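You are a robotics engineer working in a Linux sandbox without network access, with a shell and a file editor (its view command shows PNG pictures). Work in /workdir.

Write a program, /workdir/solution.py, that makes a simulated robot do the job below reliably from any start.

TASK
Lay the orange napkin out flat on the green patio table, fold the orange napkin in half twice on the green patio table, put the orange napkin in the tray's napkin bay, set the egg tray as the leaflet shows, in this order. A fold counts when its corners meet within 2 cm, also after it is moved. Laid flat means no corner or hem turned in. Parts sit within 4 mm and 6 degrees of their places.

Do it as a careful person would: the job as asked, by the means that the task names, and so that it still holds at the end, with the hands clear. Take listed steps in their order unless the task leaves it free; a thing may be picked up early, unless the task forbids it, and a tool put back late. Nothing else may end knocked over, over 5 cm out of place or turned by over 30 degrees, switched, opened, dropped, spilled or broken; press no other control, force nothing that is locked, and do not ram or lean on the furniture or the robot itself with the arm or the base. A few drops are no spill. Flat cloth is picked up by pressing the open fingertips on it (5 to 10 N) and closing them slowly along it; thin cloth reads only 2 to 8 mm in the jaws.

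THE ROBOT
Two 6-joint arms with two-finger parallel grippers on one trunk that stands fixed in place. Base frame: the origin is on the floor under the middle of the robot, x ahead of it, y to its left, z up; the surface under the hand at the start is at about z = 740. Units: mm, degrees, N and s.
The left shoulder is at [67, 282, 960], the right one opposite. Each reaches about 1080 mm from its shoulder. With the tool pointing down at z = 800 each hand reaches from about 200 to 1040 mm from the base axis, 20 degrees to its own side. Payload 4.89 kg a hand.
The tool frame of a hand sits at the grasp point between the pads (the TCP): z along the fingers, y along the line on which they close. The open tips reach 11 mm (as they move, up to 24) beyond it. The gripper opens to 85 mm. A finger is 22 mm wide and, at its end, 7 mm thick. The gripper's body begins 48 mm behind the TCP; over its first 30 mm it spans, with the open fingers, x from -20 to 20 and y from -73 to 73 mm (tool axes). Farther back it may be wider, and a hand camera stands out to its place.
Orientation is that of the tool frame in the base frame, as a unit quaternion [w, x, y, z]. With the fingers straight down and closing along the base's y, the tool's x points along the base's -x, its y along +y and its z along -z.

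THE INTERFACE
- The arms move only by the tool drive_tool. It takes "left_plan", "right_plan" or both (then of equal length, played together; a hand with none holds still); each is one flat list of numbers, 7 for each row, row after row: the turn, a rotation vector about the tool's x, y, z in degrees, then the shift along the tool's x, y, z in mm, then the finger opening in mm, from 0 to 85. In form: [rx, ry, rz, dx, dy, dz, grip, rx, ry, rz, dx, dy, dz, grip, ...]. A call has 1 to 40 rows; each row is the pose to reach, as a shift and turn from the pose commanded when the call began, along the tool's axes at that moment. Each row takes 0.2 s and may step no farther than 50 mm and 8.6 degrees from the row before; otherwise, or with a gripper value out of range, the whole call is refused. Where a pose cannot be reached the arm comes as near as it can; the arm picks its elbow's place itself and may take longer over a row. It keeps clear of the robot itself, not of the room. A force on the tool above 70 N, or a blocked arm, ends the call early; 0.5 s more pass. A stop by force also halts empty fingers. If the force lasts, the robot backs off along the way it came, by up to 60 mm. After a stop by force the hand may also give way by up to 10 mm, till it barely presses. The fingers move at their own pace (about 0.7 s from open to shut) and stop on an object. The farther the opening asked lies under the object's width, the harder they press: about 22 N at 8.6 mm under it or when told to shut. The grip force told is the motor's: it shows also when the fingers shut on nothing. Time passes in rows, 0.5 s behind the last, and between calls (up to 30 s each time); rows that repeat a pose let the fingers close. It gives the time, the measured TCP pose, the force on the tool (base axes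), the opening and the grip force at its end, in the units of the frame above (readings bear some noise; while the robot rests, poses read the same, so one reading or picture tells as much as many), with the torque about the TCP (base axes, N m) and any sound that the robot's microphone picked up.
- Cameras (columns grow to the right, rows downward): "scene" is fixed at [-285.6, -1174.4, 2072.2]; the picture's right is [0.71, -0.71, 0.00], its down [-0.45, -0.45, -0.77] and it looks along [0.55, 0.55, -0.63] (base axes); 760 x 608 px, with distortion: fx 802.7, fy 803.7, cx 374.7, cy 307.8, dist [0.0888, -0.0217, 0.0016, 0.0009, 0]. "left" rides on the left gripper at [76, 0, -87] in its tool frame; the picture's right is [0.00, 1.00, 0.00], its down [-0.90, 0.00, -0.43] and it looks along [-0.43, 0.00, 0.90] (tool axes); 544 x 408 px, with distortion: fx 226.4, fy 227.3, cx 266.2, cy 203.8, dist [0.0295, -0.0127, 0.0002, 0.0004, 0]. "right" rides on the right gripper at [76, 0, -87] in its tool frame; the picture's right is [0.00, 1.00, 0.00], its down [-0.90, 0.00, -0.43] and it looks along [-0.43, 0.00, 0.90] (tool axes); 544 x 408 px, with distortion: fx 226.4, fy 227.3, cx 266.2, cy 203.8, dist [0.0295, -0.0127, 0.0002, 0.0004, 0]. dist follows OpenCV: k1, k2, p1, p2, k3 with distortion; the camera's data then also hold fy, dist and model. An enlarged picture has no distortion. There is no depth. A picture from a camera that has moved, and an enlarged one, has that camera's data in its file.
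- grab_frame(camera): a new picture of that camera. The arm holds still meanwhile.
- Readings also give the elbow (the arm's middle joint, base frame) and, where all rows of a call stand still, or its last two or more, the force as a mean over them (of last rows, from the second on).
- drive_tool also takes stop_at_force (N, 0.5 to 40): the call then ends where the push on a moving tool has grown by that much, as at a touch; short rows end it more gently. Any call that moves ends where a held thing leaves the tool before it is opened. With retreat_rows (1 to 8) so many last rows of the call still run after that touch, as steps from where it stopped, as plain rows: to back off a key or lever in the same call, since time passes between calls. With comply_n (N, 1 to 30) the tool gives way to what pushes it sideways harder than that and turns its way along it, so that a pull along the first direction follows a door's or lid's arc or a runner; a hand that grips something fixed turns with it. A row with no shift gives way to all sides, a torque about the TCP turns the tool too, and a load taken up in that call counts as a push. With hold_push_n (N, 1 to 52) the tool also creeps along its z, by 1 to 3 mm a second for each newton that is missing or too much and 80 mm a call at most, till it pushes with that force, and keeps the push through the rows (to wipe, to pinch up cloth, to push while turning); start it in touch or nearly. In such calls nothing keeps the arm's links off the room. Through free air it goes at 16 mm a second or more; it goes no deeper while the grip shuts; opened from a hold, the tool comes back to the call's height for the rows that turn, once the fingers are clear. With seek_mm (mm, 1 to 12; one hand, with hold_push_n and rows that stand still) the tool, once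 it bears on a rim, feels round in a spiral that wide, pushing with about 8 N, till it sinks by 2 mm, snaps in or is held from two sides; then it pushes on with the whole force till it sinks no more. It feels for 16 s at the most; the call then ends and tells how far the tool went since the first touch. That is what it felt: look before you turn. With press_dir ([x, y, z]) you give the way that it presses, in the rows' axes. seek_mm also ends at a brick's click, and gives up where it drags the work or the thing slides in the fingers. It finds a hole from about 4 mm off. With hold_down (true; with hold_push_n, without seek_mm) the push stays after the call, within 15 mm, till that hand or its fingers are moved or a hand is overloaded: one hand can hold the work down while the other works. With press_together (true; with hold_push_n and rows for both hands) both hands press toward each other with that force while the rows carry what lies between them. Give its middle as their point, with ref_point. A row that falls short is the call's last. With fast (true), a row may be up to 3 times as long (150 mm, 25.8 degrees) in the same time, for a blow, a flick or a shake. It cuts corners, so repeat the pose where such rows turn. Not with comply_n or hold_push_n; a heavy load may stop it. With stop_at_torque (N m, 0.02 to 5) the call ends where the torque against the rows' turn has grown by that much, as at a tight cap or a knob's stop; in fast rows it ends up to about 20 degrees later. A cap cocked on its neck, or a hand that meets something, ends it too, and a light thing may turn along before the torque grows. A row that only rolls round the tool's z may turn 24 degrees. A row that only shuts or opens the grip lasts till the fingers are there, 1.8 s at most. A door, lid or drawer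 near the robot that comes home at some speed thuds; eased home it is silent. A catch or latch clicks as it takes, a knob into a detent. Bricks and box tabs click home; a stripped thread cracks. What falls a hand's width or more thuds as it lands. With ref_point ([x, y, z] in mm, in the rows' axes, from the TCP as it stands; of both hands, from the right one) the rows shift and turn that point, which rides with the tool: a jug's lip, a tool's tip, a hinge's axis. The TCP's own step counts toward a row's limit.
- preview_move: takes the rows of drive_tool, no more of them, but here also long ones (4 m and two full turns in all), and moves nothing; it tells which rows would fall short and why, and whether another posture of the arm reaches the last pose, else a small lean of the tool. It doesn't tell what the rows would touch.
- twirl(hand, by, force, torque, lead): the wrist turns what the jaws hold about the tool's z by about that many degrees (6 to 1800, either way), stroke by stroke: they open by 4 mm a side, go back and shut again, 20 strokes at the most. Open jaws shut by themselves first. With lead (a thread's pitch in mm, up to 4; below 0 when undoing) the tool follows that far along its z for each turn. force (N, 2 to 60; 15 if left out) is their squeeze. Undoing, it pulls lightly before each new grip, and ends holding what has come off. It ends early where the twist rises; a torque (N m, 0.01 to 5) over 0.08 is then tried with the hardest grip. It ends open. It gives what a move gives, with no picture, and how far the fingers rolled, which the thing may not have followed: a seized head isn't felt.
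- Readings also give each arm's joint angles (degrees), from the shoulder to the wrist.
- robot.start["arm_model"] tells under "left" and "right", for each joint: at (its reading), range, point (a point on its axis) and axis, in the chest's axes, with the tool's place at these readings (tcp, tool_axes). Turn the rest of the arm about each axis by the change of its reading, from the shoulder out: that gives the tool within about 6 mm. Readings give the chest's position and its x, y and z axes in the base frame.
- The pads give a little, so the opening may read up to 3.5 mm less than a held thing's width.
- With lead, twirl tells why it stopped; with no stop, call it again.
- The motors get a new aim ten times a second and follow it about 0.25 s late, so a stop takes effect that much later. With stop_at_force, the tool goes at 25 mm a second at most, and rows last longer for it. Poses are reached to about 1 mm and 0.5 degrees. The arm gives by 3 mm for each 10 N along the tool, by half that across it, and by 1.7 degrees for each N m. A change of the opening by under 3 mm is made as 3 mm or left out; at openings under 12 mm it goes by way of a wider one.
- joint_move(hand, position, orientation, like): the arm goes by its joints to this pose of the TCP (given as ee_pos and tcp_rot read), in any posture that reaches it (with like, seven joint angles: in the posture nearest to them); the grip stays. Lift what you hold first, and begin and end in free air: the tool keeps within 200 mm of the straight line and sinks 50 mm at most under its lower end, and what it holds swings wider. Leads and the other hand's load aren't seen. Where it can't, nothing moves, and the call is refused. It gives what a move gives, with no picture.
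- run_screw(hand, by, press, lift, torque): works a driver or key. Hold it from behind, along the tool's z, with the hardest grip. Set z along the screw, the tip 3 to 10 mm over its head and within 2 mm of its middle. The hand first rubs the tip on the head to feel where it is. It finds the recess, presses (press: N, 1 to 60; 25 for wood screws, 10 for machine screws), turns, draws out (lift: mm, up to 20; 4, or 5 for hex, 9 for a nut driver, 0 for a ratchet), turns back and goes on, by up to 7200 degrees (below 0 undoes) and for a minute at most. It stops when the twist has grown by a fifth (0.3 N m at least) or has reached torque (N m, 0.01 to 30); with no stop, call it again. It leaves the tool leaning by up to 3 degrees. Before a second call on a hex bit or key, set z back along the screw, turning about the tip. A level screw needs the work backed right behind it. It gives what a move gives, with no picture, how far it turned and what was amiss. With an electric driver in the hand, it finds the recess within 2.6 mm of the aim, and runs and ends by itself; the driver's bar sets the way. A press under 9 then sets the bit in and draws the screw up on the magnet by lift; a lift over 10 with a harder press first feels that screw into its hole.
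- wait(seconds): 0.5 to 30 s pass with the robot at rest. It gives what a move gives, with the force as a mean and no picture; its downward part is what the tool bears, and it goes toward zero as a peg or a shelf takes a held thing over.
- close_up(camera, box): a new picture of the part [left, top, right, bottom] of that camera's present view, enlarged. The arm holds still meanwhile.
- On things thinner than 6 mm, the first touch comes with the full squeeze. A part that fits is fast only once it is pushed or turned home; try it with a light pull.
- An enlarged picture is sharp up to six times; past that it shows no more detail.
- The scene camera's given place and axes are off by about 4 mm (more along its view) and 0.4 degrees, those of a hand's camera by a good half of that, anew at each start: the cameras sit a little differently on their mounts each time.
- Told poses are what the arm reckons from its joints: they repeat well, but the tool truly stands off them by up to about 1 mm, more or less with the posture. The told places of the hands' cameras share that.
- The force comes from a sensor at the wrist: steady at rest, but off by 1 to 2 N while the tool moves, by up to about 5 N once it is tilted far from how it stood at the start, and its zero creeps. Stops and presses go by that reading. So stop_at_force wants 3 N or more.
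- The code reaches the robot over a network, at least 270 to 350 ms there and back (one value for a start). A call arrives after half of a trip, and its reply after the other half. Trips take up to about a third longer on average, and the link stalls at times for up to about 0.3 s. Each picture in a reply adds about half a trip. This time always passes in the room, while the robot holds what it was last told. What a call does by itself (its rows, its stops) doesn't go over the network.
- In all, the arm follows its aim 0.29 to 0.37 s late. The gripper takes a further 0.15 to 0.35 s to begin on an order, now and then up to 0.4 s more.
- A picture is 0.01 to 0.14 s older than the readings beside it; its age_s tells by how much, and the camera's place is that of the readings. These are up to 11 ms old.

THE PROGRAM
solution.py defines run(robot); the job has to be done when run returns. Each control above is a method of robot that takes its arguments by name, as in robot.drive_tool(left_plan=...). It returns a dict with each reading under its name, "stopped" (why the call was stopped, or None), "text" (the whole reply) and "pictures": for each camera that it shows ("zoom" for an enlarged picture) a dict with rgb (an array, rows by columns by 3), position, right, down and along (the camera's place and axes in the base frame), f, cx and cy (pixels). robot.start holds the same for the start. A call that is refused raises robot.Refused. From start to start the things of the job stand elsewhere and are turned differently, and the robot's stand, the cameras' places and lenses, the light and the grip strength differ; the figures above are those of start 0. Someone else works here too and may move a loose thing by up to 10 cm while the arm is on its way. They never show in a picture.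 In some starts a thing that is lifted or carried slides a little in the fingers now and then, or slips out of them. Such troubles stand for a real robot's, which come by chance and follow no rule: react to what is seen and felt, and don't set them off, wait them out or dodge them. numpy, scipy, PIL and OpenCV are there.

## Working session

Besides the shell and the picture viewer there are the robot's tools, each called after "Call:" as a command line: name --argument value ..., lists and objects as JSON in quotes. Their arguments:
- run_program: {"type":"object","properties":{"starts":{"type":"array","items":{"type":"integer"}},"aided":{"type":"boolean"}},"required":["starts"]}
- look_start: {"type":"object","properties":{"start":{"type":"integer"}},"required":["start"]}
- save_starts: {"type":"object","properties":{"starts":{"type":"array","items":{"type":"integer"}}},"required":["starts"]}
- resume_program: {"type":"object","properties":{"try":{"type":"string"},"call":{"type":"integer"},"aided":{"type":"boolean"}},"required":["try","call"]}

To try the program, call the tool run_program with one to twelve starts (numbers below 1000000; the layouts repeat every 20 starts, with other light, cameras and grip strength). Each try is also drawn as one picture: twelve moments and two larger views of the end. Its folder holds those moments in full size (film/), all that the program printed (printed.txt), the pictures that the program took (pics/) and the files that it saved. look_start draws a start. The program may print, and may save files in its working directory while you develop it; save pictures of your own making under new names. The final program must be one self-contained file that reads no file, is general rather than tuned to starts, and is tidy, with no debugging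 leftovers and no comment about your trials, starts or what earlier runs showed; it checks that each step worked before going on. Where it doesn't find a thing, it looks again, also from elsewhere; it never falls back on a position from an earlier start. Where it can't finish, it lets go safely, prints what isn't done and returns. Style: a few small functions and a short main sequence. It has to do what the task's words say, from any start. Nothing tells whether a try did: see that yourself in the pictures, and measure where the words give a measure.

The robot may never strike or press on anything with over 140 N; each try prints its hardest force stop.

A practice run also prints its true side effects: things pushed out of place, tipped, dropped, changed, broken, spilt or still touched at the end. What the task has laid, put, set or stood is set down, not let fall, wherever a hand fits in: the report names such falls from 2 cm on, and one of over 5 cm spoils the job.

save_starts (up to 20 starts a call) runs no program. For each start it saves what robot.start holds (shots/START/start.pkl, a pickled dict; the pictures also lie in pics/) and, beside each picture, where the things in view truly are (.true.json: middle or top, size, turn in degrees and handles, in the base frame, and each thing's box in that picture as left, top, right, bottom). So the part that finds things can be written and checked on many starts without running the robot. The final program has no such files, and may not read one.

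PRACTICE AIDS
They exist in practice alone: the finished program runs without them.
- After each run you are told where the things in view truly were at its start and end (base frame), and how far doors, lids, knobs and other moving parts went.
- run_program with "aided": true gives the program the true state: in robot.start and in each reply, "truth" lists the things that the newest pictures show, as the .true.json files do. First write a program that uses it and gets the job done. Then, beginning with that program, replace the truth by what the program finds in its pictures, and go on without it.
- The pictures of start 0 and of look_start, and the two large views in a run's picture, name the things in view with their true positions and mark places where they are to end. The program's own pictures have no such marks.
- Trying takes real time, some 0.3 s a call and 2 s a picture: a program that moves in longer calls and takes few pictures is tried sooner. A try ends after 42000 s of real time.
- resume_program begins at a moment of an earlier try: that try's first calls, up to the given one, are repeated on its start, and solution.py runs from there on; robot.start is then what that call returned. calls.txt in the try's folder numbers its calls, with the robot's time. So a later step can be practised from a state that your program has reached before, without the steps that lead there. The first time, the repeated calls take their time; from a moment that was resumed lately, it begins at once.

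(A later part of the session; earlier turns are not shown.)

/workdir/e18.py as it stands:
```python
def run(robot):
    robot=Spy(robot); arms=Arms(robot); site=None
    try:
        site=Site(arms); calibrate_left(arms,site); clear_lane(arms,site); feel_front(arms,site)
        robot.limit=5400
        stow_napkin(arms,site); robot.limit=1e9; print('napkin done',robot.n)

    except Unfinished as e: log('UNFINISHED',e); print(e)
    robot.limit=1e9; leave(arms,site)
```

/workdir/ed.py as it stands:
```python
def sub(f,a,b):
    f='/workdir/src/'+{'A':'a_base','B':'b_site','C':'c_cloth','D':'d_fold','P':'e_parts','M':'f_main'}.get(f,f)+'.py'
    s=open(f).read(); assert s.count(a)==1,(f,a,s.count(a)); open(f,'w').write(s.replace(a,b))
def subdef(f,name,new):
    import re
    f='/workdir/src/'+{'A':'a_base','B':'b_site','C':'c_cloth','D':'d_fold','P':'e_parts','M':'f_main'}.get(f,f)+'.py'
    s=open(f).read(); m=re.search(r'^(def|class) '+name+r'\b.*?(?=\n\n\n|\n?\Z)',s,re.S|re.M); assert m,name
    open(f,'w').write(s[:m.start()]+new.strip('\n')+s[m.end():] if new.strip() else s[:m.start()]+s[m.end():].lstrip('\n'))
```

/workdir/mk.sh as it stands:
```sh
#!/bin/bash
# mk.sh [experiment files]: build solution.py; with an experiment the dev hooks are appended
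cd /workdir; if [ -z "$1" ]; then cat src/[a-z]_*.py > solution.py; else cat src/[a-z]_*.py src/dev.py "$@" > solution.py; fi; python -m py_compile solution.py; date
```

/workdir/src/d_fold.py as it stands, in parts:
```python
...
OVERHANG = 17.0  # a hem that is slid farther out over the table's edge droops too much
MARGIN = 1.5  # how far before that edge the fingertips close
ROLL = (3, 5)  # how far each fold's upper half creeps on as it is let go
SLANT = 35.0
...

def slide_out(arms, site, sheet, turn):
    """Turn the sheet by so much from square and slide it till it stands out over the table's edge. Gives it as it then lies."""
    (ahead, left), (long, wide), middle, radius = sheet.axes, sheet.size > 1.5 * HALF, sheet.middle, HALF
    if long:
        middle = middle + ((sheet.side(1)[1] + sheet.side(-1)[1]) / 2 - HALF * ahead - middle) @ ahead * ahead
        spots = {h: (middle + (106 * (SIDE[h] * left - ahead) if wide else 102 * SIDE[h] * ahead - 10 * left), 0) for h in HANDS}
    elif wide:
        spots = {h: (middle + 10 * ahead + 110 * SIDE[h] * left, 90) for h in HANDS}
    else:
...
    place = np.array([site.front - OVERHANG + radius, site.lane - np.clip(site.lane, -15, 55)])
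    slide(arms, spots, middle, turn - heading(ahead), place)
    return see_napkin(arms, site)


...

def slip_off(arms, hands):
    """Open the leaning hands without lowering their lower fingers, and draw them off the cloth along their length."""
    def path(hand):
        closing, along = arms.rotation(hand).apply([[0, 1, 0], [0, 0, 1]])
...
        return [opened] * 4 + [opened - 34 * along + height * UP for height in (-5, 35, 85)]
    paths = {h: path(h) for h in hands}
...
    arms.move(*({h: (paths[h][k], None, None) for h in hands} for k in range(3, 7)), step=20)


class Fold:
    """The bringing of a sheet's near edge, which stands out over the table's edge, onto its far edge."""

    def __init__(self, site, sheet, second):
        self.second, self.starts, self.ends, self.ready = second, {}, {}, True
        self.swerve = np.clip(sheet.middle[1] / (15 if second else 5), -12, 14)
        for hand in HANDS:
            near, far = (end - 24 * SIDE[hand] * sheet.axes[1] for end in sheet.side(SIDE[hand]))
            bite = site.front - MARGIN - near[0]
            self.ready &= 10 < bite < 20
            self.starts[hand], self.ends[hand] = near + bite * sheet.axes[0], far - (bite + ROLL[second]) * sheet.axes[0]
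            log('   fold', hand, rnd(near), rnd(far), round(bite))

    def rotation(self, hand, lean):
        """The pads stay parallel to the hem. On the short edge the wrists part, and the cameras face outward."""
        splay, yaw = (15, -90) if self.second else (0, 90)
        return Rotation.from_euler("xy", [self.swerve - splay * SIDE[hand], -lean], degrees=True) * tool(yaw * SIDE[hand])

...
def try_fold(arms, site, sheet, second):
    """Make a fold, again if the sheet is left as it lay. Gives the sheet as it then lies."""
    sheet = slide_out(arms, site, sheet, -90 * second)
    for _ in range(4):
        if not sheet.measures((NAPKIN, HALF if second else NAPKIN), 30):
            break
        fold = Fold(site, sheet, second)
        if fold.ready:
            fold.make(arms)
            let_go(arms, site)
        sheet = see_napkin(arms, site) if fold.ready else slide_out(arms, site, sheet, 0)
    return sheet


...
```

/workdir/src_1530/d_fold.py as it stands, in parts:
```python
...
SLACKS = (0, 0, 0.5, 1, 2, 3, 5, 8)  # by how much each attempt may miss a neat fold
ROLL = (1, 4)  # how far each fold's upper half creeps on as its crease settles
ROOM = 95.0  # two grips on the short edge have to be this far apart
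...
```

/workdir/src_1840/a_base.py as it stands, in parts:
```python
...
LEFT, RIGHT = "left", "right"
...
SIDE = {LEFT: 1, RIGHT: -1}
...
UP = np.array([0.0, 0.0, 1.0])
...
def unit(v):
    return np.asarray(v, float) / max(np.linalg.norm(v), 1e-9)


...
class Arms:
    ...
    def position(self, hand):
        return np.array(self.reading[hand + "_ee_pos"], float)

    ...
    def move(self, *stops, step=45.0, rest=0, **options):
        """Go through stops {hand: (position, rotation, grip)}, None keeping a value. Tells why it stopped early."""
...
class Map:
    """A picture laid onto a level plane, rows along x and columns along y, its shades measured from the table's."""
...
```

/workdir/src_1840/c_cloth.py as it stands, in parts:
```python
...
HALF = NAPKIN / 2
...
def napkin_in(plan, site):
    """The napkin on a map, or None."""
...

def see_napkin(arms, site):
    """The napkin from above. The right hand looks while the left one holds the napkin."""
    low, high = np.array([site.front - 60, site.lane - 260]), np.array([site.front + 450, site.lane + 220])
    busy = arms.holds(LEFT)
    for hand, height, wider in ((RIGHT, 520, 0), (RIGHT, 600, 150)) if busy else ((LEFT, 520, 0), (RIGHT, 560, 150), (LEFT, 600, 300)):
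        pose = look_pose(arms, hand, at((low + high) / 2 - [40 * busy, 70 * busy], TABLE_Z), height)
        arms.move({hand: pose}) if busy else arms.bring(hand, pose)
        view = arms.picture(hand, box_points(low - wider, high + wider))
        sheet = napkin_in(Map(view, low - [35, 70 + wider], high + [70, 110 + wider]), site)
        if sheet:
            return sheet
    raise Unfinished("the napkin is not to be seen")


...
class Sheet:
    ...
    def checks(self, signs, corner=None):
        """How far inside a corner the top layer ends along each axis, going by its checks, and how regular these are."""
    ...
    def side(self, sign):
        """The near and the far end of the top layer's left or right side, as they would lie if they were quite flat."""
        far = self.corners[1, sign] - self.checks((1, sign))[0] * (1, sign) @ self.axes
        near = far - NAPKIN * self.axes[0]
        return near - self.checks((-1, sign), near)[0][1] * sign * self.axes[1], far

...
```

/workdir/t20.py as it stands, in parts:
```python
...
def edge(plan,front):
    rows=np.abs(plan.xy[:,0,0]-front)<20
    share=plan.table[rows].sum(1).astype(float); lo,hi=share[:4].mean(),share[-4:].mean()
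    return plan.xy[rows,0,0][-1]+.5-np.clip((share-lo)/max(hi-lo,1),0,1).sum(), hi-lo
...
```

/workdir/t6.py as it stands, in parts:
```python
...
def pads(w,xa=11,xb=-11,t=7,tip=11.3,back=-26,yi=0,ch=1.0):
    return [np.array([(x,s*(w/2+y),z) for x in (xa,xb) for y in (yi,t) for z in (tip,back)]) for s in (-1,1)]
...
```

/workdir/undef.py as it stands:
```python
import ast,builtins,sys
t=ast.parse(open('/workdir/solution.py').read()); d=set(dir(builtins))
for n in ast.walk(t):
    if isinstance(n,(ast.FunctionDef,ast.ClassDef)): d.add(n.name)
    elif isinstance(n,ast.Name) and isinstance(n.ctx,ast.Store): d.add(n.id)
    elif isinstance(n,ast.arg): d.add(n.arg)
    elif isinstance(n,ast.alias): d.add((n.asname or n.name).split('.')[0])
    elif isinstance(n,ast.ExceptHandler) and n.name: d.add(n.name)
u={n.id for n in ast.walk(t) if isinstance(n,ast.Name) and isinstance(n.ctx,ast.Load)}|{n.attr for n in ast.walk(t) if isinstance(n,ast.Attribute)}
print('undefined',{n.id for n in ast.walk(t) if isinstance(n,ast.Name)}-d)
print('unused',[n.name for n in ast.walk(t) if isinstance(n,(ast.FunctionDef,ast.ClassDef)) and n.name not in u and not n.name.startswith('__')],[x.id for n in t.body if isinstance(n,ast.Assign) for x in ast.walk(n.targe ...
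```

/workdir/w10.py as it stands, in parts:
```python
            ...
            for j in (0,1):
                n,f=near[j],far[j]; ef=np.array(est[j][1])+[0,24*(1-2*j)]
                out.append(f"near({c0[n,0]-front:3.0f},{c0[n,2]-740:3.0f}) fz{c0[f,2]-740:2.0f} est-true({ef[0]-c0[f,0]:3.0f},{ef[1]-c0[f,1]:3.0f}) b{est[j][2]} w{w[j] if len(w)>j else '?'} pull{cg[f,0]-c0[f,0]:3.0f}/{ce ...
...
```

```bash
cd /workdir; grep -n "see_napkin\|napkin_in" src/e_parts.py src/b_site.py; PYTHONPATH=. python - <<'E'
from ed import *
sub('C','''def see_napkin(arms, site):''','''def aligned(plan, front):
    """The map, shifted so that it shows the table's front edge where that was felt."""
    rows = np.abs(plan.xy[:, 0, 0] - front) < 14
    green = plan.table[rows].sum(1) - plan.table[rows][0].sum()
    if green[-1] > 100:
        shift = front - plan.xy[rows, 0, 0][-1] - 0.5 + np.clip(green / green[-1], 0, 1).sum()
        plan.low[0] += shift
        plan.xy[..., 0] += shift
    return plan


def see_napkin(arms, site):''')
sub('C','''napkin_in(Map(view, low - [35, 70 + wider], high + [70, 110 + wider]), site)''','''napkin_in(aligned(Map(view, low - [35, 70 + wider], high + [70, 110 + wider]), site.front), site)''')
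sub('C','''        return near - self.checks((-1, sign), near)[0][1] * sign * self.axes[1], far''','''        return near - self.checks((-1, sign), near)[0] * (-1, sign) @ self.axes, far''')
subdef('D','slip_off','''
def slip_off(arms, hands):
    """Open the leaning hands without lowering their lower fingers, and draw them up and off the cloth along their pads."""
    def path(hand):
        closing = arms.rotation(hand).apply([0, 1, 0])
        opened = arms.position(hand) + 10 * np.sign(closing[2]) * closing
        return [opened] * 4 + [opened + 34 * unit(UP - closing[2] * closing) + height * UP for height in (-5, 35, 85)]
    paths = {h: path(h) for h in hands}
    arms.move({h: (paths[h][0], None, 32) for h in hands}, rest=3)
    arms.move(*({h: (paths[h][k], None, None) for h in hands} for k in range(3, 7)), step=20)
''')
sub('D','''def slide_out(arms, site, sheet, turn):
    """Turn the sheet by so much from square and slide it till it stands out over the table's edge. Gives it as it then lies."""''','''def slide_out(arms, site, sheet, turn, skew=0.0):
    """Turn the sheet by so much from square and slide it till it stands out over the table's edge. Gives it as it then lies."""''')
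sub('D','''place = np.array([site.front - OVERHANG + radius,''','''place = np.array([site.front - OVERHANG + radius - skew / 2 * long,''')
sub('D','''    def __init__(self, site, sheet, second):''','''    def __init__(self, site, sheet, second, skew):''')
sub('D','''            near, far = (end - 24 * SIDE[hand] * sheet.axes[1] for end in sheet.side(SIDE[hand]))
            bite = site.front - MARGIN - near[0]
            self.ready &= 10 < bite < 20
            self.starts[hand], self.ends[hand] = near + bite * sheet.axes[0], far - (bite + ROLL[second]) * sheet.axes[0]
''','''            inset = 20 if second and hand == LEFT else 30
            near, far = (end - inset * SIDE[hand] * sheet.axes[1] for end in sheet.side(SIDE[hand]))
            bite = site.front - MARGIN - near[0]
            self.ready &= abs(bite - skew / 2 + MARGIN - OVERHANG) < 4.5
            self.starts[hand], self.ends[hand] = near + bite * sheet.axes[0], far + (skew - bite - ROLL[second]) * sheet.axes[0]
''')
sub('D','''    sheet = slide_out(arms, site, sheet, -90 * second)
''','''    skew = np.clip(sheet.checks((1, 1))[0][1] - sheet.checks((1, -1))[0][1], -10, 10) * second
    sheet = slide_out(arms, site, sheet, -90 * second, skew)
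''')
sub('D','Fold(site, sheet, second)','Fold(site, sheet, second, skew)')
sub('D','else slide_out(arms, site, sheet, 0)','else slide_out(arms, site, sheet, 0, skew)')
sub('D','ROLL = (3, 5)','ROLL = (1, 4)')
E
sed -n 1,45p src/d_fold.py
```

```text
# ---------------------------------------------------------------- folding the napkin

SLACKS = (0, 0, 0.5, 1, 2, 3, 5, 8)  # by how much each attempt may miss a neat fold
OVERHANG = 17.0  # a hem that is slid farther out over the table's edge droops too much
MARGIN = 1.5  # how far before that edge the fingertips close
ROLL = (1, 4)  # how far each fold's upper half creeps on as it is let go
SLANT = 35.0


def slide(arms, spots, pivot, turn, place):
    """Press on the napkin at {hand: (point, yaw)} and slide a pivot of it to a place while turning it."""
    def pose(hand, height, share=0.0):
        point, yaw = spots[hand]
        radius = dist(point, pivot) * direction(heading(point - pivot) + share * turn)
        return by_tip(at(pivot + share * (place - pivot) + radius, TABLE_Z + height), tool(yaw + share * turn), 56, 56)
    arms.move(*({h: pose(h, height) if h in spots else park_pose(h) for h in HANDS} for height in (130, 30)))
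    floor = touch_down(arms, spots, pose)
    shares = np.linspace(0, 1, min(37, 2 + int(max(abs(turn) / 3.5, dist(place, pivot) / 8))))
    arms.play({h: [pose(h, floor[h], share) for share in (0, 0, *shares, 1)] for h in spots}, hold_push_n=5)
    arms.move({h: (arms.position(h) + 100 * UP, None, None) for h in spots})


def slide_out(arms, site, sheet, turn, skew=0.0):
    """Turn the sheet by so much from square and slide it till it stands out over the table's edge. Gives it as it then lies."""
    (ahead, left), (long, wide), middle, radius = sheet.axes, sheet.size > 1.5 * HALF, sheet.middle, HALF
    if long:
        middle = middle + ((sheet.side(1)[1] + sheet.side(-1)[1]) / 2 - HALF * ahead - middle) @ ahead * ahead
        spots = {h: (middle + (106 * (SIDE[h] * left - ahead) if wide else 102 * SIDE[h] * ahead - 10 * left), 0) for h in HANDS}
    elif wide:
        spots = {h: (middle + 10 * ahead + 110 * SIDE[h] * left, 90) for h in HANDS}
    else:
        spots, radius = {LEFT: (middle, -turn / 2)}, 97
    place = np.array([site.front - OVERHANG + radius - skew / 2 * long, site.lane - np.clip(site.lane, -15, 55)])
    slide(arms, spots, middle, turn - heading(ahead), place)
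    return see_napkin(arms, site)


def take_overhang(arms, grips, overhang):
    """For {hand: (point, rotation)}: bring the lower finger up under the cloth that stands over the table's edge, and close.
    A hem that is wedged crosswise is drawn straight. Gives by how far each hand drew back for that."""
    def pose(hand, back, height, opening):
        point, rotation = grips[hand]
        width, closing, along = rotation.apply(np.eye(3))
```

```bash
cd /workdir; PYTHONPATH=. python - <<'E'
from ed import *
sub('D','(sheet.side(1)[1] + sheet.side(-1)[1]) / 2 - HALF * ahead - middle','(sheet.side(1)[0] + sheet.side(-1)[0]) / 2 + HALF * ahead - middle')
E
sed -i 's/robot.limit=5400/robot.limit=4500/' e18.py; ./mk.sh e18.py; python undef.py; cat k6.py | head -40
```

```text
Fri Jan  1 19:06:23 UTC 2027
undefined set()
unused ['true_T'] []
exec(open('/workdir/fake.py').read())
def S(o): return Sheet(None,o)
Sheet.side=lambda s,k: (s.corners[-1,k],s.corners[1,k])
def see_napkin(a,s): a.move({h:park_pose(h) for h in HANDS})
for T in [(680,70),(680,120),(730,70),(780,120),(730,-80),(730,-30),(830,120),(880,-80),(830,20),(680,-80),(880,120)]:
    s=FSite(T); r=Fake(); a=Arms(r); a.move({h:park_pose(h) for h in HANDS}); f=s.front; y=s.lane-np.clip(s.lane,-15,55)
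    slide_out(a,s,S(rect(f+30,f+348,s.lane-159,s.lane+159)),0)
    Fold(s,S(rect(f-27,f+291,y-159,y+159)),False).make(a); see_napkin(a,s); report(T,r); r.worst={}
    slide_out(a,s,S(rect(f+125,f+284,y-159,y+159)),-90)
    slide_out(a,s,S(rect(f-15,f+303,y-80,y+80)),0)
    Fold(s,S(rect(f-27,f+291,y-80,y+80)),True).make(a); see_napkin(a,s); report('  second',r); r.worst={}
    slide_out(a,s,S(rect(f+125,f+284,y-80,y+80)),-135)
    carry_to_bay(a,s,S(poly((f-45,y),(f+68,y-113),(f+181,y),(f+68,y+113)))); report('  carry',r)
```

```bash
cd /workdir; sed -i 's/f-27,f+291,y-159,y+159)),False)/f-17,f+301,y-159,y+159)),False,0)/; s/f-27,f+291,y-80,y+80)),True)/f-17,f+301,y-80,y+80)),True,0)/' k6.py; timeout 500 python k6.py 2>&1 | cut -c1-200 | head -40; ./mk.sh e18.py
```

```text
(680, 70)
  second
  carry
(680, 120)
  second 
    take_overhang: err 6 ('l', [314.0, 137.0, 789.0], [34.0, 35.0, 159.0, 229.0, 100.0, -62.0]) clear 84 dq 14 
    make: err 8 ('l', [315.0, 139.0, 787.0], [34.0, 36.0, 159.0, 230.0, 100.0, -63.0]) clear 90 dq 16
  carry
(730, 70)
  second
  carry
(780, 120)
  second
  carry
(730, -80)
  second
  carry
(730, -30)
  second
  carry
(830, 120)
  second
  carry
(880, -80)
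  second
  carry
(830, 20)
  second
  carry
(680, -80)
  second
  carry
(880, 120)
  second
  carry
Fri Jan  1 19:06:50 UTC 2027
```

```bash
cd /workdir; PYTHONPATH=. python - <<'E'
from ed import *
sub('D','''            inset = 20 if second and hand == LEFT else 30
''','')
sub('D','end - inset * SIDE','end - 28 * SIDE')
E
sed -i 's/\[0,24\*(1-2\*j)\]/[0,28*(1-2*j)]/; s/-\[0,24\]/-[0,28]/g' w10.py; timeout 500 python k6.py 2>&1 | grep -v "^(\|^  second$\|^  carry$" | cut -c1-200 | head; ./mk.sh e18.py
```

```text
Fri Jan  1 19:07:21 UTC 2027
```

Call:
run_program --starts '[102,111,118,101,113,119,116,110,106,105,112,107]' --aided true

```text
start 102: the program ran to its end; ended at 1582 s after 534 calls; force stops 0; side effects: none; picture: runs/043_start102/film.png
truly, at the start (base frame, mm): orange napkin middle [588.0, 135.0, 758.0], its own corners [[568.0, 170.0, 741.0], [500.0, 118.0, 741.0], [657.0, 55.0, 741.0], [707.0, 146.0, 752.0]], 24% lying open; green patio table top [680.0, 120.0, 740.0], turned -90.0 degrees; tray's napkin bay top [599.0, 458.0, 746.0], turned -90.0 degrees; egg cup middle [692.0, -62.0, 762.0], turned 0.0 degrees; boiled egg middle [460.0, -30.0, 768.0], turned -3.0 degrees; egg cup middle [523.0, -249.0, 762.0], turned -174.0 degrees; boiled egg middle [536.0, -40.0, 768.0], turned -69.0 degrees; salt pot middle [367.0, -216.0, 767.0], turned -104.0 degrees; pepper pot middle [507.0, -184.0, 767.0], turned -33.0 degrees; honey pot middle [609.0, -350.0, 762.0], turned -89.0 degrees; honey pot lid middle [378.0, 26.0, 756.0], turned -165.0 degrees; egg tray middle [538.0, 458.0, 753.0], turned -90.0 degrees; leaflet middle [886.0, -191.0, 873.0], turned -94.0 degrees
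truly, at the end (base frame, mm): orange napkin middle [526.0, 133.0, 742.0], its own corners [[374.0, 291.0, 757.0], [371.0, -19.0, 741.0], [682.0, -19.0, 742.0], [677.0, 274.0, 747.0]], 97% lying open; green patio table top [680.0, 120.0, 740.0], turned -90.0 degrees; tray's napkin bay top [599.0, 458.0, 746.0], turned -90.0 degrees; egg cup middle [693.0, -313.0, 762.0], turned -75.0 degrees; boiled egg middle [497.0, -342.0, 768.0], turned -3.0 degrees; egg cup middle [523.0, -249.0, 762.0], turned -174.0 degrees; boiled egg middle [440.0, -272.0, 768.0], turned -69.0 degrees; salt pot middle [367.0, -216.0, 767.0], turned -104.0 degrees; pepper pot middle [507.0, -184.0, 767.0], turned -33.0 degrees; honey pot middle [609.0, -350.0, 762.0], turned -89.0 degrees; honey pot lid middle [384.0, -341.0, 756.0], turned -165.0 degrees; divider board middle [485.0, -613.0, 776.0], turned -90.0 degrees; egg tray middle [538.0, 458.0, 753.0], turned -90.0 degrees; grooved shelf board middle [535.0, -660.0, 776.0], turned -90.0 degrees; cane plate middle [398.0, -660.0, 757.0], turned -90.0 degrees; divider board middle [485.0, -707.0, 776.0], turned -90.0 degrees
dev time limit

start 111: the program ran to its end; ended at 1758 s after 599 calls; force stops 0; side effects: none; picture: runs/043_start111/film.png
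truly, at the start (base frame, mm): orange napkin middle [614.0, 145.0, 758.0], its own corners [[578.0, 171.0, 741.0], [535.0, 85.0, 741.0], [713.0, 121.0, 741.0], [654.0, 255.0, 743.0]], 22% lying open; green patio table top [680.0, 70.0, 740.0], turned -90.0 degrees; tray's napkin bay top [599.0, 408.0, 746.0], turned -90.0 degrees; egg cup middle [400.0, -439.0, 762.0], turned -160.0 degrees; boiled egg middle [626.0, -81.0, 768.0], turned -18.0 degrees; egg cup middle [552.0, -403.0, 762.0], turned 151.0 degrees; boiled egg middle [596.0, -262.0, 768.0], turned -19.0 degrees; salt pot middle [396.0, -318.0, 767.0], turned 178.0 degrees; pepper pot middle [645.0, -345.0, 767.0], turned -6.0 degrees; honey pot middle [434.0, -221.0, 762.0], turned 94.0 degrees; honey pot lid middle [723.0, -441.0, 756.0], turned -70.0 degrees; leaflet middle [874.0, -112.0, 873.0], turned -86.0 degrees; egg tray middle [538.0, 408.0, 753.0], turned -90.0 degrees
truly, at the end (base frame, mm): orange napkin middle [397.0, 30.0, 743.0], its own corners [[291.0, 30.0, 741.0], [296.0, 28.0, 746.0], [294.0, 19.0, 746.0], [295.0, 24.0, 740.0]], 26% lying open; green patio table top [680.0, 70.0, 740.0], turned -90.0 degrees; tray's napkin bay top [599.0, 408.0, 746.0], turned -90.0 degrees; egg cup middle [400.0, -439.0, 762.0], turned -160.0 degrees; boiled egg middle [508.0, -277.0, 768.0], turned 12.0 degrees; egg cup middle [552.0, -403.0, 762.0], turned 151.0 degrees; boiled egg middle [596.0, -262.0, 768.0], turned -19.0 degrees; salt pot middle [396.0, -318.0, 767.0], turned 178.0 degrees; pepper pot middle [645.0, -345.0, 767.0], turned -6.0 degrees; honey pot middle [434.0, -221.0, 762.0], turned 94.0 degrees; honey pot lid middle [723.0, -441.0, 756.0], turned -70.0 degrees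; egg tray middle [538.0, 408.0, 753.0], turned -90.0 degrees; divider board middle [485.0, -663.0, 776.0], turned -90.0 degrees; grooved shelf board middle [535.0, -710.0, 776.0], turned -90.0 degrees; cane plate middle [398.0, -710.0, 757.0], turned -90.0 degrees; plain shelf board middle [585.0, -710.0, 776.0], turned -90.0 degrees
dev time limit

start 118: the program ran to its end; ended at 426 s after 151 calls; force stops 0; side effects: none; picture: runs/043_start118/film.png
truly, at the start (base frame, mm): orange napkin middle [631.0, 76.0, 759.0], its own corners [[610.0, 116.0, 741.0], [546.0, 49.0, 741.0], [708.0, 30.0, 743.0], [696.0, 176.0, 741.0]], 27% lying open; green patio table top [680.0, 70.0, 740.0], turned -90.0 degrees; tray's napkin bay top [599.0, 408.0, 746.0], turned -90.0 degrees; egg cup middle [511.0, -463.0, 762.0], turned -79.0 degrees; boiled egg middle [597.0, -164.0, 768.0], turned 131.0 degrees; egg cup middle [521.0, -70.0, 762.0], turned 59.0 degrees; boiled egg middle [440.0, -297.0, 768.0], turned -179.0 degrees; salt pot middle [429.0, -227.0, 767.0], turned -73.0 degrees; pepper pot middle [410.0, -83.0, 767.0], turned -147.0 degrees; honey pot middle [651.0, -404.0, 762.0], turned 31.0 degrees; honey pot lid middle [531.0, -272.0, 756.0], turned 28.0 degrees; leaflet middle [872.0, -226.0, 873.0], turned -87.0 degrees; egg tray middle [538.0, 408.0, 753.0], turned -90.0 degrees
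truly, at the end (base frame, mm): orange napkin middle [595.0, 405.0, 750.0], its own corners [[516.0, 342.0, 750.0], [522.0, 335.0, 753.0], [518.0, 347.0, 750.0], [516.0, 348.0, 749.0]], 25% lying open; green patio table top [680.0, 70.0, 740.0], turned -90.0 degrees; tray's napkin bay top [599.0, 408.0, 746.0], turned -90.0 degrees; egg cup middle [511.0, -463.0, 762.0], turned -79.0 degrees; boiled egg middle [577.0, -365.0, 768.0], turned 146.0 degrees; egg cup middle [479.0, -379.0, 762.0], turned 42.0 degrees; boiled egg middle [440.0, -297.0, 768.0], turned -179.0 degrees; salt pot middle [429.0, -227.0, 767.0], turned -73.0 degrees; pepper pot middle [381.0, -365.0, 767.0], turned -147.0 degrees; honey pot middle [651.0, -404.0, 762.0], turned 31.0 degrees; honey pot lid middle [531.0, -272.0, 756.0], turned 28.0 degrees; egg tray middle [538.0, 408.0, 753.0], turned -90.0 degrees; divider board middle [485.0, -663.0, 776.0], turned -90.0 degrees; grooved shelf board middle [535.0, -710.0, 776.0], turned -90.0 degrees; cane plate middle [398.0, -710.0, 757.0], turned -90.0 degrees; plain shelf board middle [585.0, -710.0, 776.0], turned -90.0 degrees
napkin done 150

start 101: the program ran to its end; ended at 559 s after 203 calls; force stops 0; side effects: none; picture: runs/043_start101/film.png
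truly, at the start (base frame, mm): orange napkin middle [694.0, -81.0, 756.0], its own corners [[658.0, -47.0, 741.0], [610.0, -134.0, 742.0], [801.0, -83.0, 741.0], [722.0, 0.0, 741.0]], 28% lying open; green patio table top [730.0, -80.0, 740.0], turned -90.0 degrees; tray's napkin bay top [649.0, 258.0, 746.0], turned -90.0 degrees; egg cup middle [533.0, -228.0, 762.0], turned 173.0 degrees; boiled egg middle [456.0, -435.0, 768.0], turned -179.0 degrees; egg cup middle [738.0, -547.0, 762.0], turned -38.0 degrees; boiled egg middle [784.0, -363.0, 768.0], turned -27.0 degrees; salt pot middle [664.0, -261.0, 767.0], turned -60.0 degrees; pepper pot middle [445.0, -353.0, 767.0], turned 97.0 degrees; honey pot middle [779.0, -161.0, 762.0], turned -106.0 degrees; honey pot lid middle [589.0, -435.0, 756.0], turned 102.0 degrees; egg tray middle [588.0, 258.0, 753.0], turned -90.0 degrees; leaflet middle [944.0, -339.0, 873.0], turned -94.0 degrees
truly, at the end (base frame, mm): orange napkin middle [648.0, 246.0, 750.0], its own corners [[574.0, 180.0, 747.0], [572.0, 179.0, 749.0], [572.0, 182.0, 750.0], [586.0, 190.0, 747.0]], 25% lying open; green patio table top [730.0, -80.0, 740.0], turned -90.0 degrees; tray's napkin bay top [649.0, 258.0, 746.0], turned -90.0 degrees; egg cup middle [522.0, -499.0, 762.0], turned 173.0 degrees; boiled egg middle [456.0, -435.0, 768.0], turned -179.0 degrees; egg cup middle [738.0, -547.0, 762.0], turned -38.0 degrees; boiled egg middle [784.0, -363.0, 768.0], turned -27.0 degrees; salt pot middle [633.0, -513.0, 767.0], turned -15.0 degrees; pepper pot middle [502.0, -369.0, 767.0], turned 85.0 degrees; honey pot middle [801.0, -612.0, 762.0], turned -76.0 degrees; honey pot lid middle [589.0, -435.0, 756.0], turned 102.0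 degrees; egg tray middle [588.0, 258.0, 753.0], turned -90.0 degrees; divider board middle [535.0, -813.0, 776.0], turned -90.0 degrees
napkin done 202

start 113: the program ran to its end; ended at 417 s after 145 calls; force stops 0; side effects: none; picture: runs/043_start113/film.png
truly, at the start (base frame, mm): orange napkin middle [619.0, -37.0, 760.0], its own corners [[587.0, 0.0, 741.0], [530.0, -61.0, 741.0], [699.0, -73.0, 751.0], [718.0, 34.0, 751.0]], 23% lying open; green patio table top [730.0, -80.0, 740.0], turned -90.0 degrees; tray's napkin bay top [649.0, 258.0, 746.0], turned -90.0 degrees; egg cup middle [728.0, -580.0, 762.0], turned -74.0 degrees; boiled egg middle [793.0, -311.0, 768.0], turned -133.0 degrees; egg cup middle [782.0, -493.0, 762.0], turned 68.0 degrees; boiled egg middle [644.0, -397.0, 768.0], turned 132.0 degrees; salt pot middle [688.0, -221.0, 767.0], turned 74.0 degrees; pepper pot middle [509.0, -591.0, 767.0], turned 98.0 degrees; honey pot middle [551.0, -443.0, 762.0], turned -13.0 degrees; honey pot lid middle [643.0, -483.0, 756.0], turned 18.0 degrees; egg tray middle [588.0, 258.0, 753.0], turned -90.0 degrees; leaflet middle [945.0, -349.0, 873.0], turned -90.0 degrees
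truly, at the end (base frame, mm): orange napkin middle [646.0, 252.0, 749.0], its own corners [[571.0, 179.0, 752.0], [571.0, 182.0, 754.0], [572.0, 184.0, 755.0], [585.0, 189.0, 746.0]], 25% lying open; green patio table top [730.0, -80.0, 740.0], turned -90.0 degrees; tray's napkin bay top [649.0, 258.0, 746.0], turned -90.0 degrees; egg cup middle [728.0, -580.0, 762.0], turned -74.0 degrees; boiled egg middle [633.0, -571.0, 768.0], turned -103.0 degrees; egg cup middle [782.0, -493.0, 762.0], turned 68.0 degrees; boiled egg middle [644.0, -397.0, 768.0], turned 132.0 degrees; salt pot middle [480.0, -388.0, 767.0], turned 104.0 degrees; pepper pot middle [509.0, -591.0, 767.0], turned 98.0 degrees; honey pot middle [551.0, -443.0, 762.0], turned -13.0 degrees; honey pot lid middle [643.0, -483.0, 756.0], turned 18.0 degrees; egg tray middle [588.0, 258.0, 753.0], turned -90.0 degrees
napkin done 144

start 119: the program ran to its end; ended at 1836 s after 656 calls; force stops 0; side effects: none; picture: runs/043_start119/film.png
truly, at the start (base frame, mm): orange napkin middle [598.0, 4.0, 758.0], its own corners [[576.0, 34.0, 741.0], [526.0, -36.0, 741.0], [689.0, -49.0, 741.0], [653.0, 80.0, 749.0]], 20% lying open; green patio table top [730.0, -30.0, 740.0], turned -90.0 degrees; tray's napkin bay top [649.0, 308.0, 746.0], turned -90.0 degrees; egg cup middle [470.0, -184.0, 762.0], turned -168.0 degrees; boiled egg middle [697.0, -178.0, 768.0], turned 21.0 degrees; egg cup middle [601.0, -314.0, 762.0], turned 21.0 degrees; boiled egg middle [754.0, -525.0, 768.0], turned 169.0 degrees; salt pot middle [524.0, -315.0, 767.0], turned 41.0 degrees; pepper pot middle [605.0, -225.0, 767.0], turned 113.0 degrees; honey pot middle [784.0,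 -333.0, 762.0], turned -180.0 degrees; honey pot lid middle [450.0, -368.0, 756.0], turned 95.0 degrees; egg tray middle [588.0, 308.0, 753.0], turned -90.0 degrees; leaflet middle [941.0, -218.0, 873.0], turned -96.0 degrees
truly, at the end (base frame, mm): orange napkin middle [569.0, -21.0, 749.0], its own corners [[631.0, -168.0, 777.0], [593.0, 108.0, 765.0], [496.0, 127.0, 741.0], [493.0, -157.0, 741.0]], 49% lying open; green patio table top [730.0, -30.0, 740.0], turned -90.0 degrees; tray's napkin bay top [649.0, 308.0, 746.0], turned -90.0 degrees; egg cup middle [479.0, -449.0, 762.0], turned 162.0 degrees; boiled egg middle [633.0, -449.0, 768.0], turned 66.0 degrees; egg cup middle [601.0, -314.0, 762.0], turned 21.0 degrees; boiled egg middle [754.0, -525.0, 768.0], turned 169.0 degrees; salt pot middle [524.0, -315.0, 767.0], turned 41.0 degrees; pepper pot middle [563.0, -392.0, 767.0], turned 23.0 degrees; honey pot middle [784.0, -333.0, 762.0], turned -180.0 degrees; honey pot lid middle [450.0, -368.0, 756.0], turned 95.0 degrees; egg tray middle [588.0, 308.0, 753.0], turned -90.0 degrees; divider board middle [535.0, -763.0, 776.0], turned -90.0 degrees
dev time limit

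start 116: the program ran to its end; ended at 759 s after 259 calls; force stops 0; side effects: none; picture: runs/043_start116/film.png
truly, at the start (base frame, mm): orange napkin middle [597.0, 110.0, 758.0], its own corners [[560.0, 148.0, 741.0], [507.0, 48.0, 741.0], [670.0, 57.0, 746.0], [714.0, 188.0, 741.0]], 31% lying open; green patio table top [730.0, 70.0, 740.0], turned -90.0 degrees; tray's napkin bay top [649.0, 408.0, 746.0], turned -90.0 degrees; egg cup middle [634.0, -77.0, 762.0], turned -1.0 degrees; boiled egg middle [643.0, -198.0, 768.0], turned -36.0 degrees; egg cup middle [617.0, -427.0, 762.0], turned -66.0 degrees; boiled egg middle [760.0, -286.0, 768.0], turned 59.0 degrees; salt pot middle [769.0, -25.0, 767.0], turned -33.0 degrees; pepper pot middle [567.0, -213.0, 767.0], turned -30.0 degrees; honey pot middle [720.0, -388.0, 762.0], turned -10.0 degrees; honey pot lid middle [574.0, -296.0, 756.0], turned 158.0 degrees; egg tray middle [588.0, 408.0, 753.0], turned -90.0 degrees; leaflet middle [940.0, -196.0, 873.0], turned -85.0 degrees
truly, at the end (base frame, mm): orange napkin middle [647.0, 402.0, 749.0], its own corners [[581.0, 328.0, 755.0], [583.0, 338.0, 747.0], [575.0, 327.0, 747.0], [578.0, 329.0, 749.0]], 26% lying open; green patio table top [730.0, 70.0, 740.0], turned -90.0 degrees; tray's napkin bay top [649.0, 408.0, 746.0], turned -90.0 degrees; egg cup middle [503.0, -351.0, 762.0], turned -17.0 degrees; boiled egg middle [489.0, -253.0, 768.0], turned -36.0 degrees; egg cup middle [617.0, -427.0, 762.0], turned -66.0 degrees; boiled egg middle [760.0, -286.0, 768.0], turned 59.0 degrees; salt pot middle [797.0, -434.0, 767.0], turned -33.0 degrees; pepper pot middle [567.0, -213.0, 767.0], turned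 -30.0 degrees; honey pot middle [720.0, -388.0, 762.0], turned -10.0 degrees; honey pot lid middle [574.0, -296.0, 756.0], turned 158.0 degrees; egg tray middle [588.0, 408.0, 753.0], turned -90.0 degrees; divider board middle [535.0, -663.0, 776.0], turned -90.0 degrees; cane plate middle [448.0, -710.0, 757.0], turned -90.0 degrees; grooved shelf board middle [585.0, -710.0, 776.0], turned -90.0 degrees; divider board middle [535.0, -757.0, 776.0], turned -90.0 degrees
napkin done 258

start 110: the program ran to its end; ended at 488 s after 172 calls; force stops 0; side effects: none; picture: runs/043_start110/film.png
truly, at the start (base frame, mm): orange napkin middle [737.0, 188.0, 760.0], its own corners [[707.0, 221.0, 741.0], [647.0, 138.0, 746.0], [801.0, 136.0, 741.0], [855.0, 250.0, 741.0]], 27% lying open; green patio table top [830.0, 120.0, 740.0], turned -90.0 degrees; tray's napkin bay top [749.0, 458.0, 746.0], turned -90.0 degrees; egg cup middle [663.0, -272.0, 762.0], turned 178.0 degrees; boiled egg middle [717.0, -127.0, 768.0], turned -30.0 degrees; egg cup middle [828.0, -41.0, 762.0], turned -64.0 degrees; boiled egg middle [569.0, -36.0, 768.0], turned -64.0 degrees; salt pot middle [700.0, -61.0, 767.0], turned 33.0 degrees; pepper pot middle [586.0, -136.0, 767.0], turned 97.0 degrees; honey pot middle [918.0, -87.0, 762.0], turned -10.0 degrees; honey pot lid middle [602.0, -399.0, 756.0], turned -1.0 degrees; egg tray middle [688.0, 458.0, 753.0], turned -90.0 degrees
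truly, at the end (base frame, mm): orange napkin middle [741.0, 452.0, 750.0], its own corners [[668.0, 378.0, 749.0], [676.0, 373.0, 751.0], [674.0, 375.0, 749.0], [670.0, 378.0, 747.0]], 26% lying open; green patio table top [830.0, 120.0, 740.0], turned -90.0 degrees; tray's napkin bay top [749.0, 458.0, 746.0], turned -90.0 degrees; egg cup middle [663.0, -272.0, 762.0], turned 178.0 degrees; boiled egg middle [705.0, -192.0, 768.0], turned 0.0 degrees; egg cup middle [903.0, -290.0, 762.0], turned -138.0 degrees; boiled egg middle [552.0, -275.0, 768.0], turned -48.0 degrees; salt pot middle [902.0, -191.0, 767.0], turned 34.0 degrees; pepper pot middle [580.0, -191.0, 767.0], turned 111.0 degrees; honey pot middle [940.0, -190.0, 762.0], turned 8.0 degrees; honey pot lid middle [602.0, -399.0, 756.0], turned -1.0 degrees; divider board middle [635.0, -613.0, 776.0], turned -90.0 degrees; cane plate middle [548.0, -660.0, 757.0], turned -90.0 degrees; egg tray middle [688.0, 458.0, 753.0], turned -90.0 degrees; divider board middle [635.0, -707.0, 776.0], turned -90.0 degrees; grooved shelf board middle [685.0, -660.0, 776.0], turned -90.0 degrees
napkin done 171

start 106: the program ran to its end; ended at 431 s after 159 calls; force stops 0; side effects: none; picture: runs/043_start106/film.png
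truly, at the start (base frame, mm): orange napkin middle [834.0, -14.0, 760.0], its own corners [[801.0, 9.0, 741.0], [784.0, -101.0, 741.0], [921.0, -27.0, 741.0], [938.0, 55.0, 741.0]], 25% lying open; green patio table top [880.0, -80.0, 740.0], turned -90.0 degrees; tray's napkin bay top [799.0, 258.0, 746.0], turned -90.0 degrees; egg cup middle [704.0, -330.0, 762.0], turned -99.0 degrees; boiled egg middle [809.0, -227.0, 768.0], turned -131.0 degrees; egg cup middle [605.0, -270.0, 762.0], turned 107.0 degrees; boiled egg middle [853.0, -513.0, 768.0], turned -166.0 degrees; salt pot middle [578.0, -551.0, 767.0], turned 155.0 degrees; pepper pot middle [923.0, -189.0, 767.0], turned 147.0 degrees; honey pot middle [767.0, -527.0, 762.0], turned 144.0 degrees; honey pot lid middle [701.0, -237.0, 756.0], turned 3.0 degrees; egg tray middle [738.0, 258.0, 753.0], turned -90.0 degrees
truly, at the end (base frame, mm): orange napkin middle [793.0, 252.0, 748.0], its own corners [[714.0, 183.0, 748.0], [713.0, 188.0, 748.0], [722.0, 182.0, 750.0], [717.0, 178.0, 748.0]], 27% lying open; green patio table top [880.0, -80.0, 740.0], turned -90.0 degrees; tray's napkin bay top [799.0, 258.0, 746.0], turned -90.0 degrees; egg cup middle [700.0, -388.0, 762.0], turned -69.0 degrees; boiled egg middle [924.0, -554.0, 768.0], turned -116.0 degrees; egg cup middle [601.0, -386.0, 762.0], turned 106.0 degrees; boiled egg middle [853.0, -513.0, 768.0], turned -166.0 degrees; salt pot middle [578.0, -551.0, 767.0], turned 155.0 degrees; pepper pot middle [938.0, -387.0, 767.0], turned 147.0 degrees; honey pot middle [767.0, -527.0, 762.0], turned 144.0 degrees; honey pot lid middle [673.0, -471.0, 756.0], turned 19.0 degrees
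napkin done 158

start 105: the program ran to its end; ended at 1247 s after 444 calls; force stops 0; side effects: none; picture: runs/043_start105/film.png
truly, at the start (base frame, mm): orange napkin middle [646.0, 4.0, 759.0], its own corners [[610.0, 32.0, 741.0], [562.0, -34.0, 741.0], [743.0, -58.0, 741.0], [708.0, 102.0, 741.0]], 26% lying open; green patio table top [780.0, 20.0, 740.0], turned -90.0 degrees; tray's napkin bay top [699.0, 358.0, 746.0], turned -90.0 degrees; egg cup middle [493.0, -505.0, 762.0], turned -146.0 degrees; boiled egg middle [604.0, -144.0, 768.0], turned -85.0 degrees; egg cup middle [577.0, -498.0, 762.0], turned 35.0 degrees; boiled egg middle [710.0, -453.0, 768.0], turned -175.0 degrees; salt pot middle [497.0, -66.0, 767.0], turned -170.0 degrees; pepper pot middle [824.0, -149.0, 767.0], turned -141.0 degrees; honey pot middle [628.0, -399.0, 762.0], turned 0.0 degrees; honey pot lid middle [620.0, -276.0, 756.0], turned -163.0 degrees; egg tray middle [638.0, 358.0, 753.0], turned -90.0 degrees; leaflet middle [978.0, -328.0, 873.0], turned -93.0 degrees
truly, at the end (base frame, mm): orange napkin middle [693.0, 356.0, 753.0], its own corners [[623.0, 294.0, 747.0], [616.0, 290.0, 757.0], [620.0, 289.0, 747.0], [628.0, 287.0, 748.0]], 23% lying open; green patio table top [780.0, 20.0, 740.0], turned -90.0 degrees; tray's napkin bay top [699.0, 358.0, 746.0], turned -90.0 degrees; egg cup middle [493.0, -505.0, 762.0], turned -146.0 degrees; boiled egg middle [532.0, -287.0, 768.0], turned -84.0 degrees; egg cup middle [577.0, -498.0, 762.0], turned 35.0 degrees; boiled egg middle [710.0, -453.0, 768.0], turned -175.0 degrees; salt pot middle [503.0, -371.0, 767.0], turned -152.0 degrees; pepper pot middle [810.0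, -413.0, 767.0], turned -155.0 degrees; honey pot middle [628.0, -399.0, 762.0], turned 0.0 degrees; honey pot lid middle [620.0, -276.0, 756.0], turned -163.0 degrees; egg tray middle [638.0, 358.0, 753.0], turned -90.0 degrees; divider board middle [585.0, -713.0, 776.0], turned -90.0 degrees; cane plate middle [498.0, -760.0, 757.0], turned -90.0 degrees; grooved shelf board middle [635.0, -760.0, 776.0], turned -90.0 degrees
napkin done 443

start 112: the program ran to its end; ended at 435 s after 152 calls; force stops 0; side effects: none; picture: runs/043_start112/film.png
truly, at the start (base frame, mm): orange napkin middle [708.0, 123.0, 759.0], its own corners [[668.0, 151.0, 741.0], [614.0, 88.0, 747.0], [788.0, 81.0, 743.0], [813.0, 217.0, 741.0]], 28% lying open; green patio table top [830.0, 70.0, 740.0], turned -90.0 degrees; tray's napkin bay top [749.0, 408.0, 746.0], turned -90.0 degrees; egg cup middle [883.0, -248.0, 762.0], turned -86.0 degrees; boiled egg middle [693.0, -463.0, 768.0], turned -44.0 degrees; egg cup middle [876.0, -95.0, 762.0], turned 163.0 degrees; boiled egg middle [759.0, -76.0, 768.0], turned -84.0 degrees; salt pot middle [610.0, -71.0, 767.0], turned 27.0 degrees; pepper pot middle [656.0, -297.0, 767.0], turned -106.0 degrees; honey pot middle [582.0, -277.0, 762.0], turned -54.0 degrees; honey pot lid middle [834.0, -365.0, 756.0], turned -165.0 degrees; egg tray middle [688.0, 408.0, 753.0], turned -90.0 degrees
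truly, at the end (base frame, mm): orange napkin middle [744.0, 405.0, 749.0], its own corners [[672.0, 331.0, 753.0], [673.0, 328.0, 752.0], [673.0, 330.0, 751.0], [666.0, 331.0, 752.0]], 26% lying open; green patio table top [830.0, 70.0, 740.0], turned -90.0 degrees; tray's napkin bay top [749.0, 408.0, 746.0], turned -90.0 degrees; egg cup middle [883.0, -248.0, 762.0], turned -86.0 degrees; boiled egg middle [693.0, -463.0, 768.0], turned -44.0 degrees; egg cup middle [729.0, -353.0, 762.0], turned 163.0 degrees; boiled egg middle [646.0, -381.0, 768.0], turned 6.0 degrees; salt pot middle [533.0, -353.0, 767.0], turned 42.0 degrees; pepper pot middle [656.0, -297.0, 767.0], turned -106.0 degrees; honey pot middle [582.0, -277.0, 762.0], turned -54.0 degrees; honey pot lid middle [834.0, -365.0, 756.0], turned -165.0 degrees; divider board middle [635.0, -663.0, 776.0], turned -90.0 degrees; egg tray middle [688.0, 408.0, 753.0], turned -90.0 degrees; cane plate middle [548.0, -710.0, 757.0], turned -90.0 degrees; grooved shelf board middle [685.0, -710.0, 776.0], turned -90.0 degrees; divider board middle [635.0, -757.0, 776.0], turned -90.0 degrees
napkin done 151

start 107: the program ran to its end; ended at 1082 s after 375 calls; force stops 0; side effects: none; picture: runs/043_start107/film.png
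truly, at the start (base frame, mm): orange napkin middle [709.0, 138.0, 760.0], its own corners [[697.0, 175.0, 741.0], [626.0, 145.0, 741.0], [784.0, 44.0, 741.0], [802.0, 190.0, 750.0]], 23% lying open; green patio table top [780.0, 120.0, 740.0], turned -90.0 degrees; tray's napkin bay top [699.0, 458.0, 746.0], turned -90.0 degrees; egg cup middle [588.0, -198.0, 762.0], turned -80.0 degrees; boiled egg middle [645.0, -96.0, 760.0], turned -86.0 degrees; egg cup middle [624.0, -50.0, 762.0], turned -111.0 degrees; boiled egg middle [532.0, -69.0, 768.0], turned -165.0 degrees; salt pot middle [575.0, -269.0, 767.0], turned 108.0 degrees; pepper pot middle [503.0, -285.0, 767.0], turned -119.0 degrees; honey pot middle [632.0, -333.0, 762.0], turned -160.0 degrees; honey pot lid middle [767.0, -310.0, 756.0], turned 52.0 degrees; egg tray middle [638.0, 458.0, 753.0], turned -90.0 degrees
truly, at the end (base frame, mm): orange napkin middle [694.0, 455.0, 751.0], its own corners [[623.0, 380.0, 751.0], [648.0, 389.0, 751.0], [623.0, 390.0, 755.0], [627.0, 380.0, 749.0]], 25% lying open; green patio table top [780.0, 120.0, 740.0], turned -90.0 degrees; tray's napkin bay top [699.0, 458.0, 746.0], turned -90.0 degrees; egg cup middle [588.0, -198.0, 762.0], turned -80.0 degrees; boiled egg middle [707.0, -382.0, 760.0], turned -44.0 degrees; egg cup middle [554.0, -372.0, 762.0], turned -50.0 degrees; boiled egg middle [497.0, -190.0, 768.0], turned 165.0 degrees; salt pot middle [575.0, -269.0, 767.0], turned 108.0 degrees; pepper pot middle [503.0, -285.0, 767.0], turned -119.0 degrees; honey pot middle [632.0, -333.0, 762.0], turned -160.0 degrees; honey pot lid middle [767.0, -310.0, 756.0], turned 52.0 degrees; divider board middle [585.0, -613.0, 776.0], turned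 -90.0 degrees; egg tray middle [638.0, 458.0, 753.0], turned -90.0 degrees; cane plate middle [498.0, -660.0, 757.0], turned -90.0 degrees; grooved shelf board middle [635.0, -660.0, 776.0], turned -90.0 degrees; divider board middle [585.0, -707.0, 776.0], turned -90.0 degrees
napkin done 374
```

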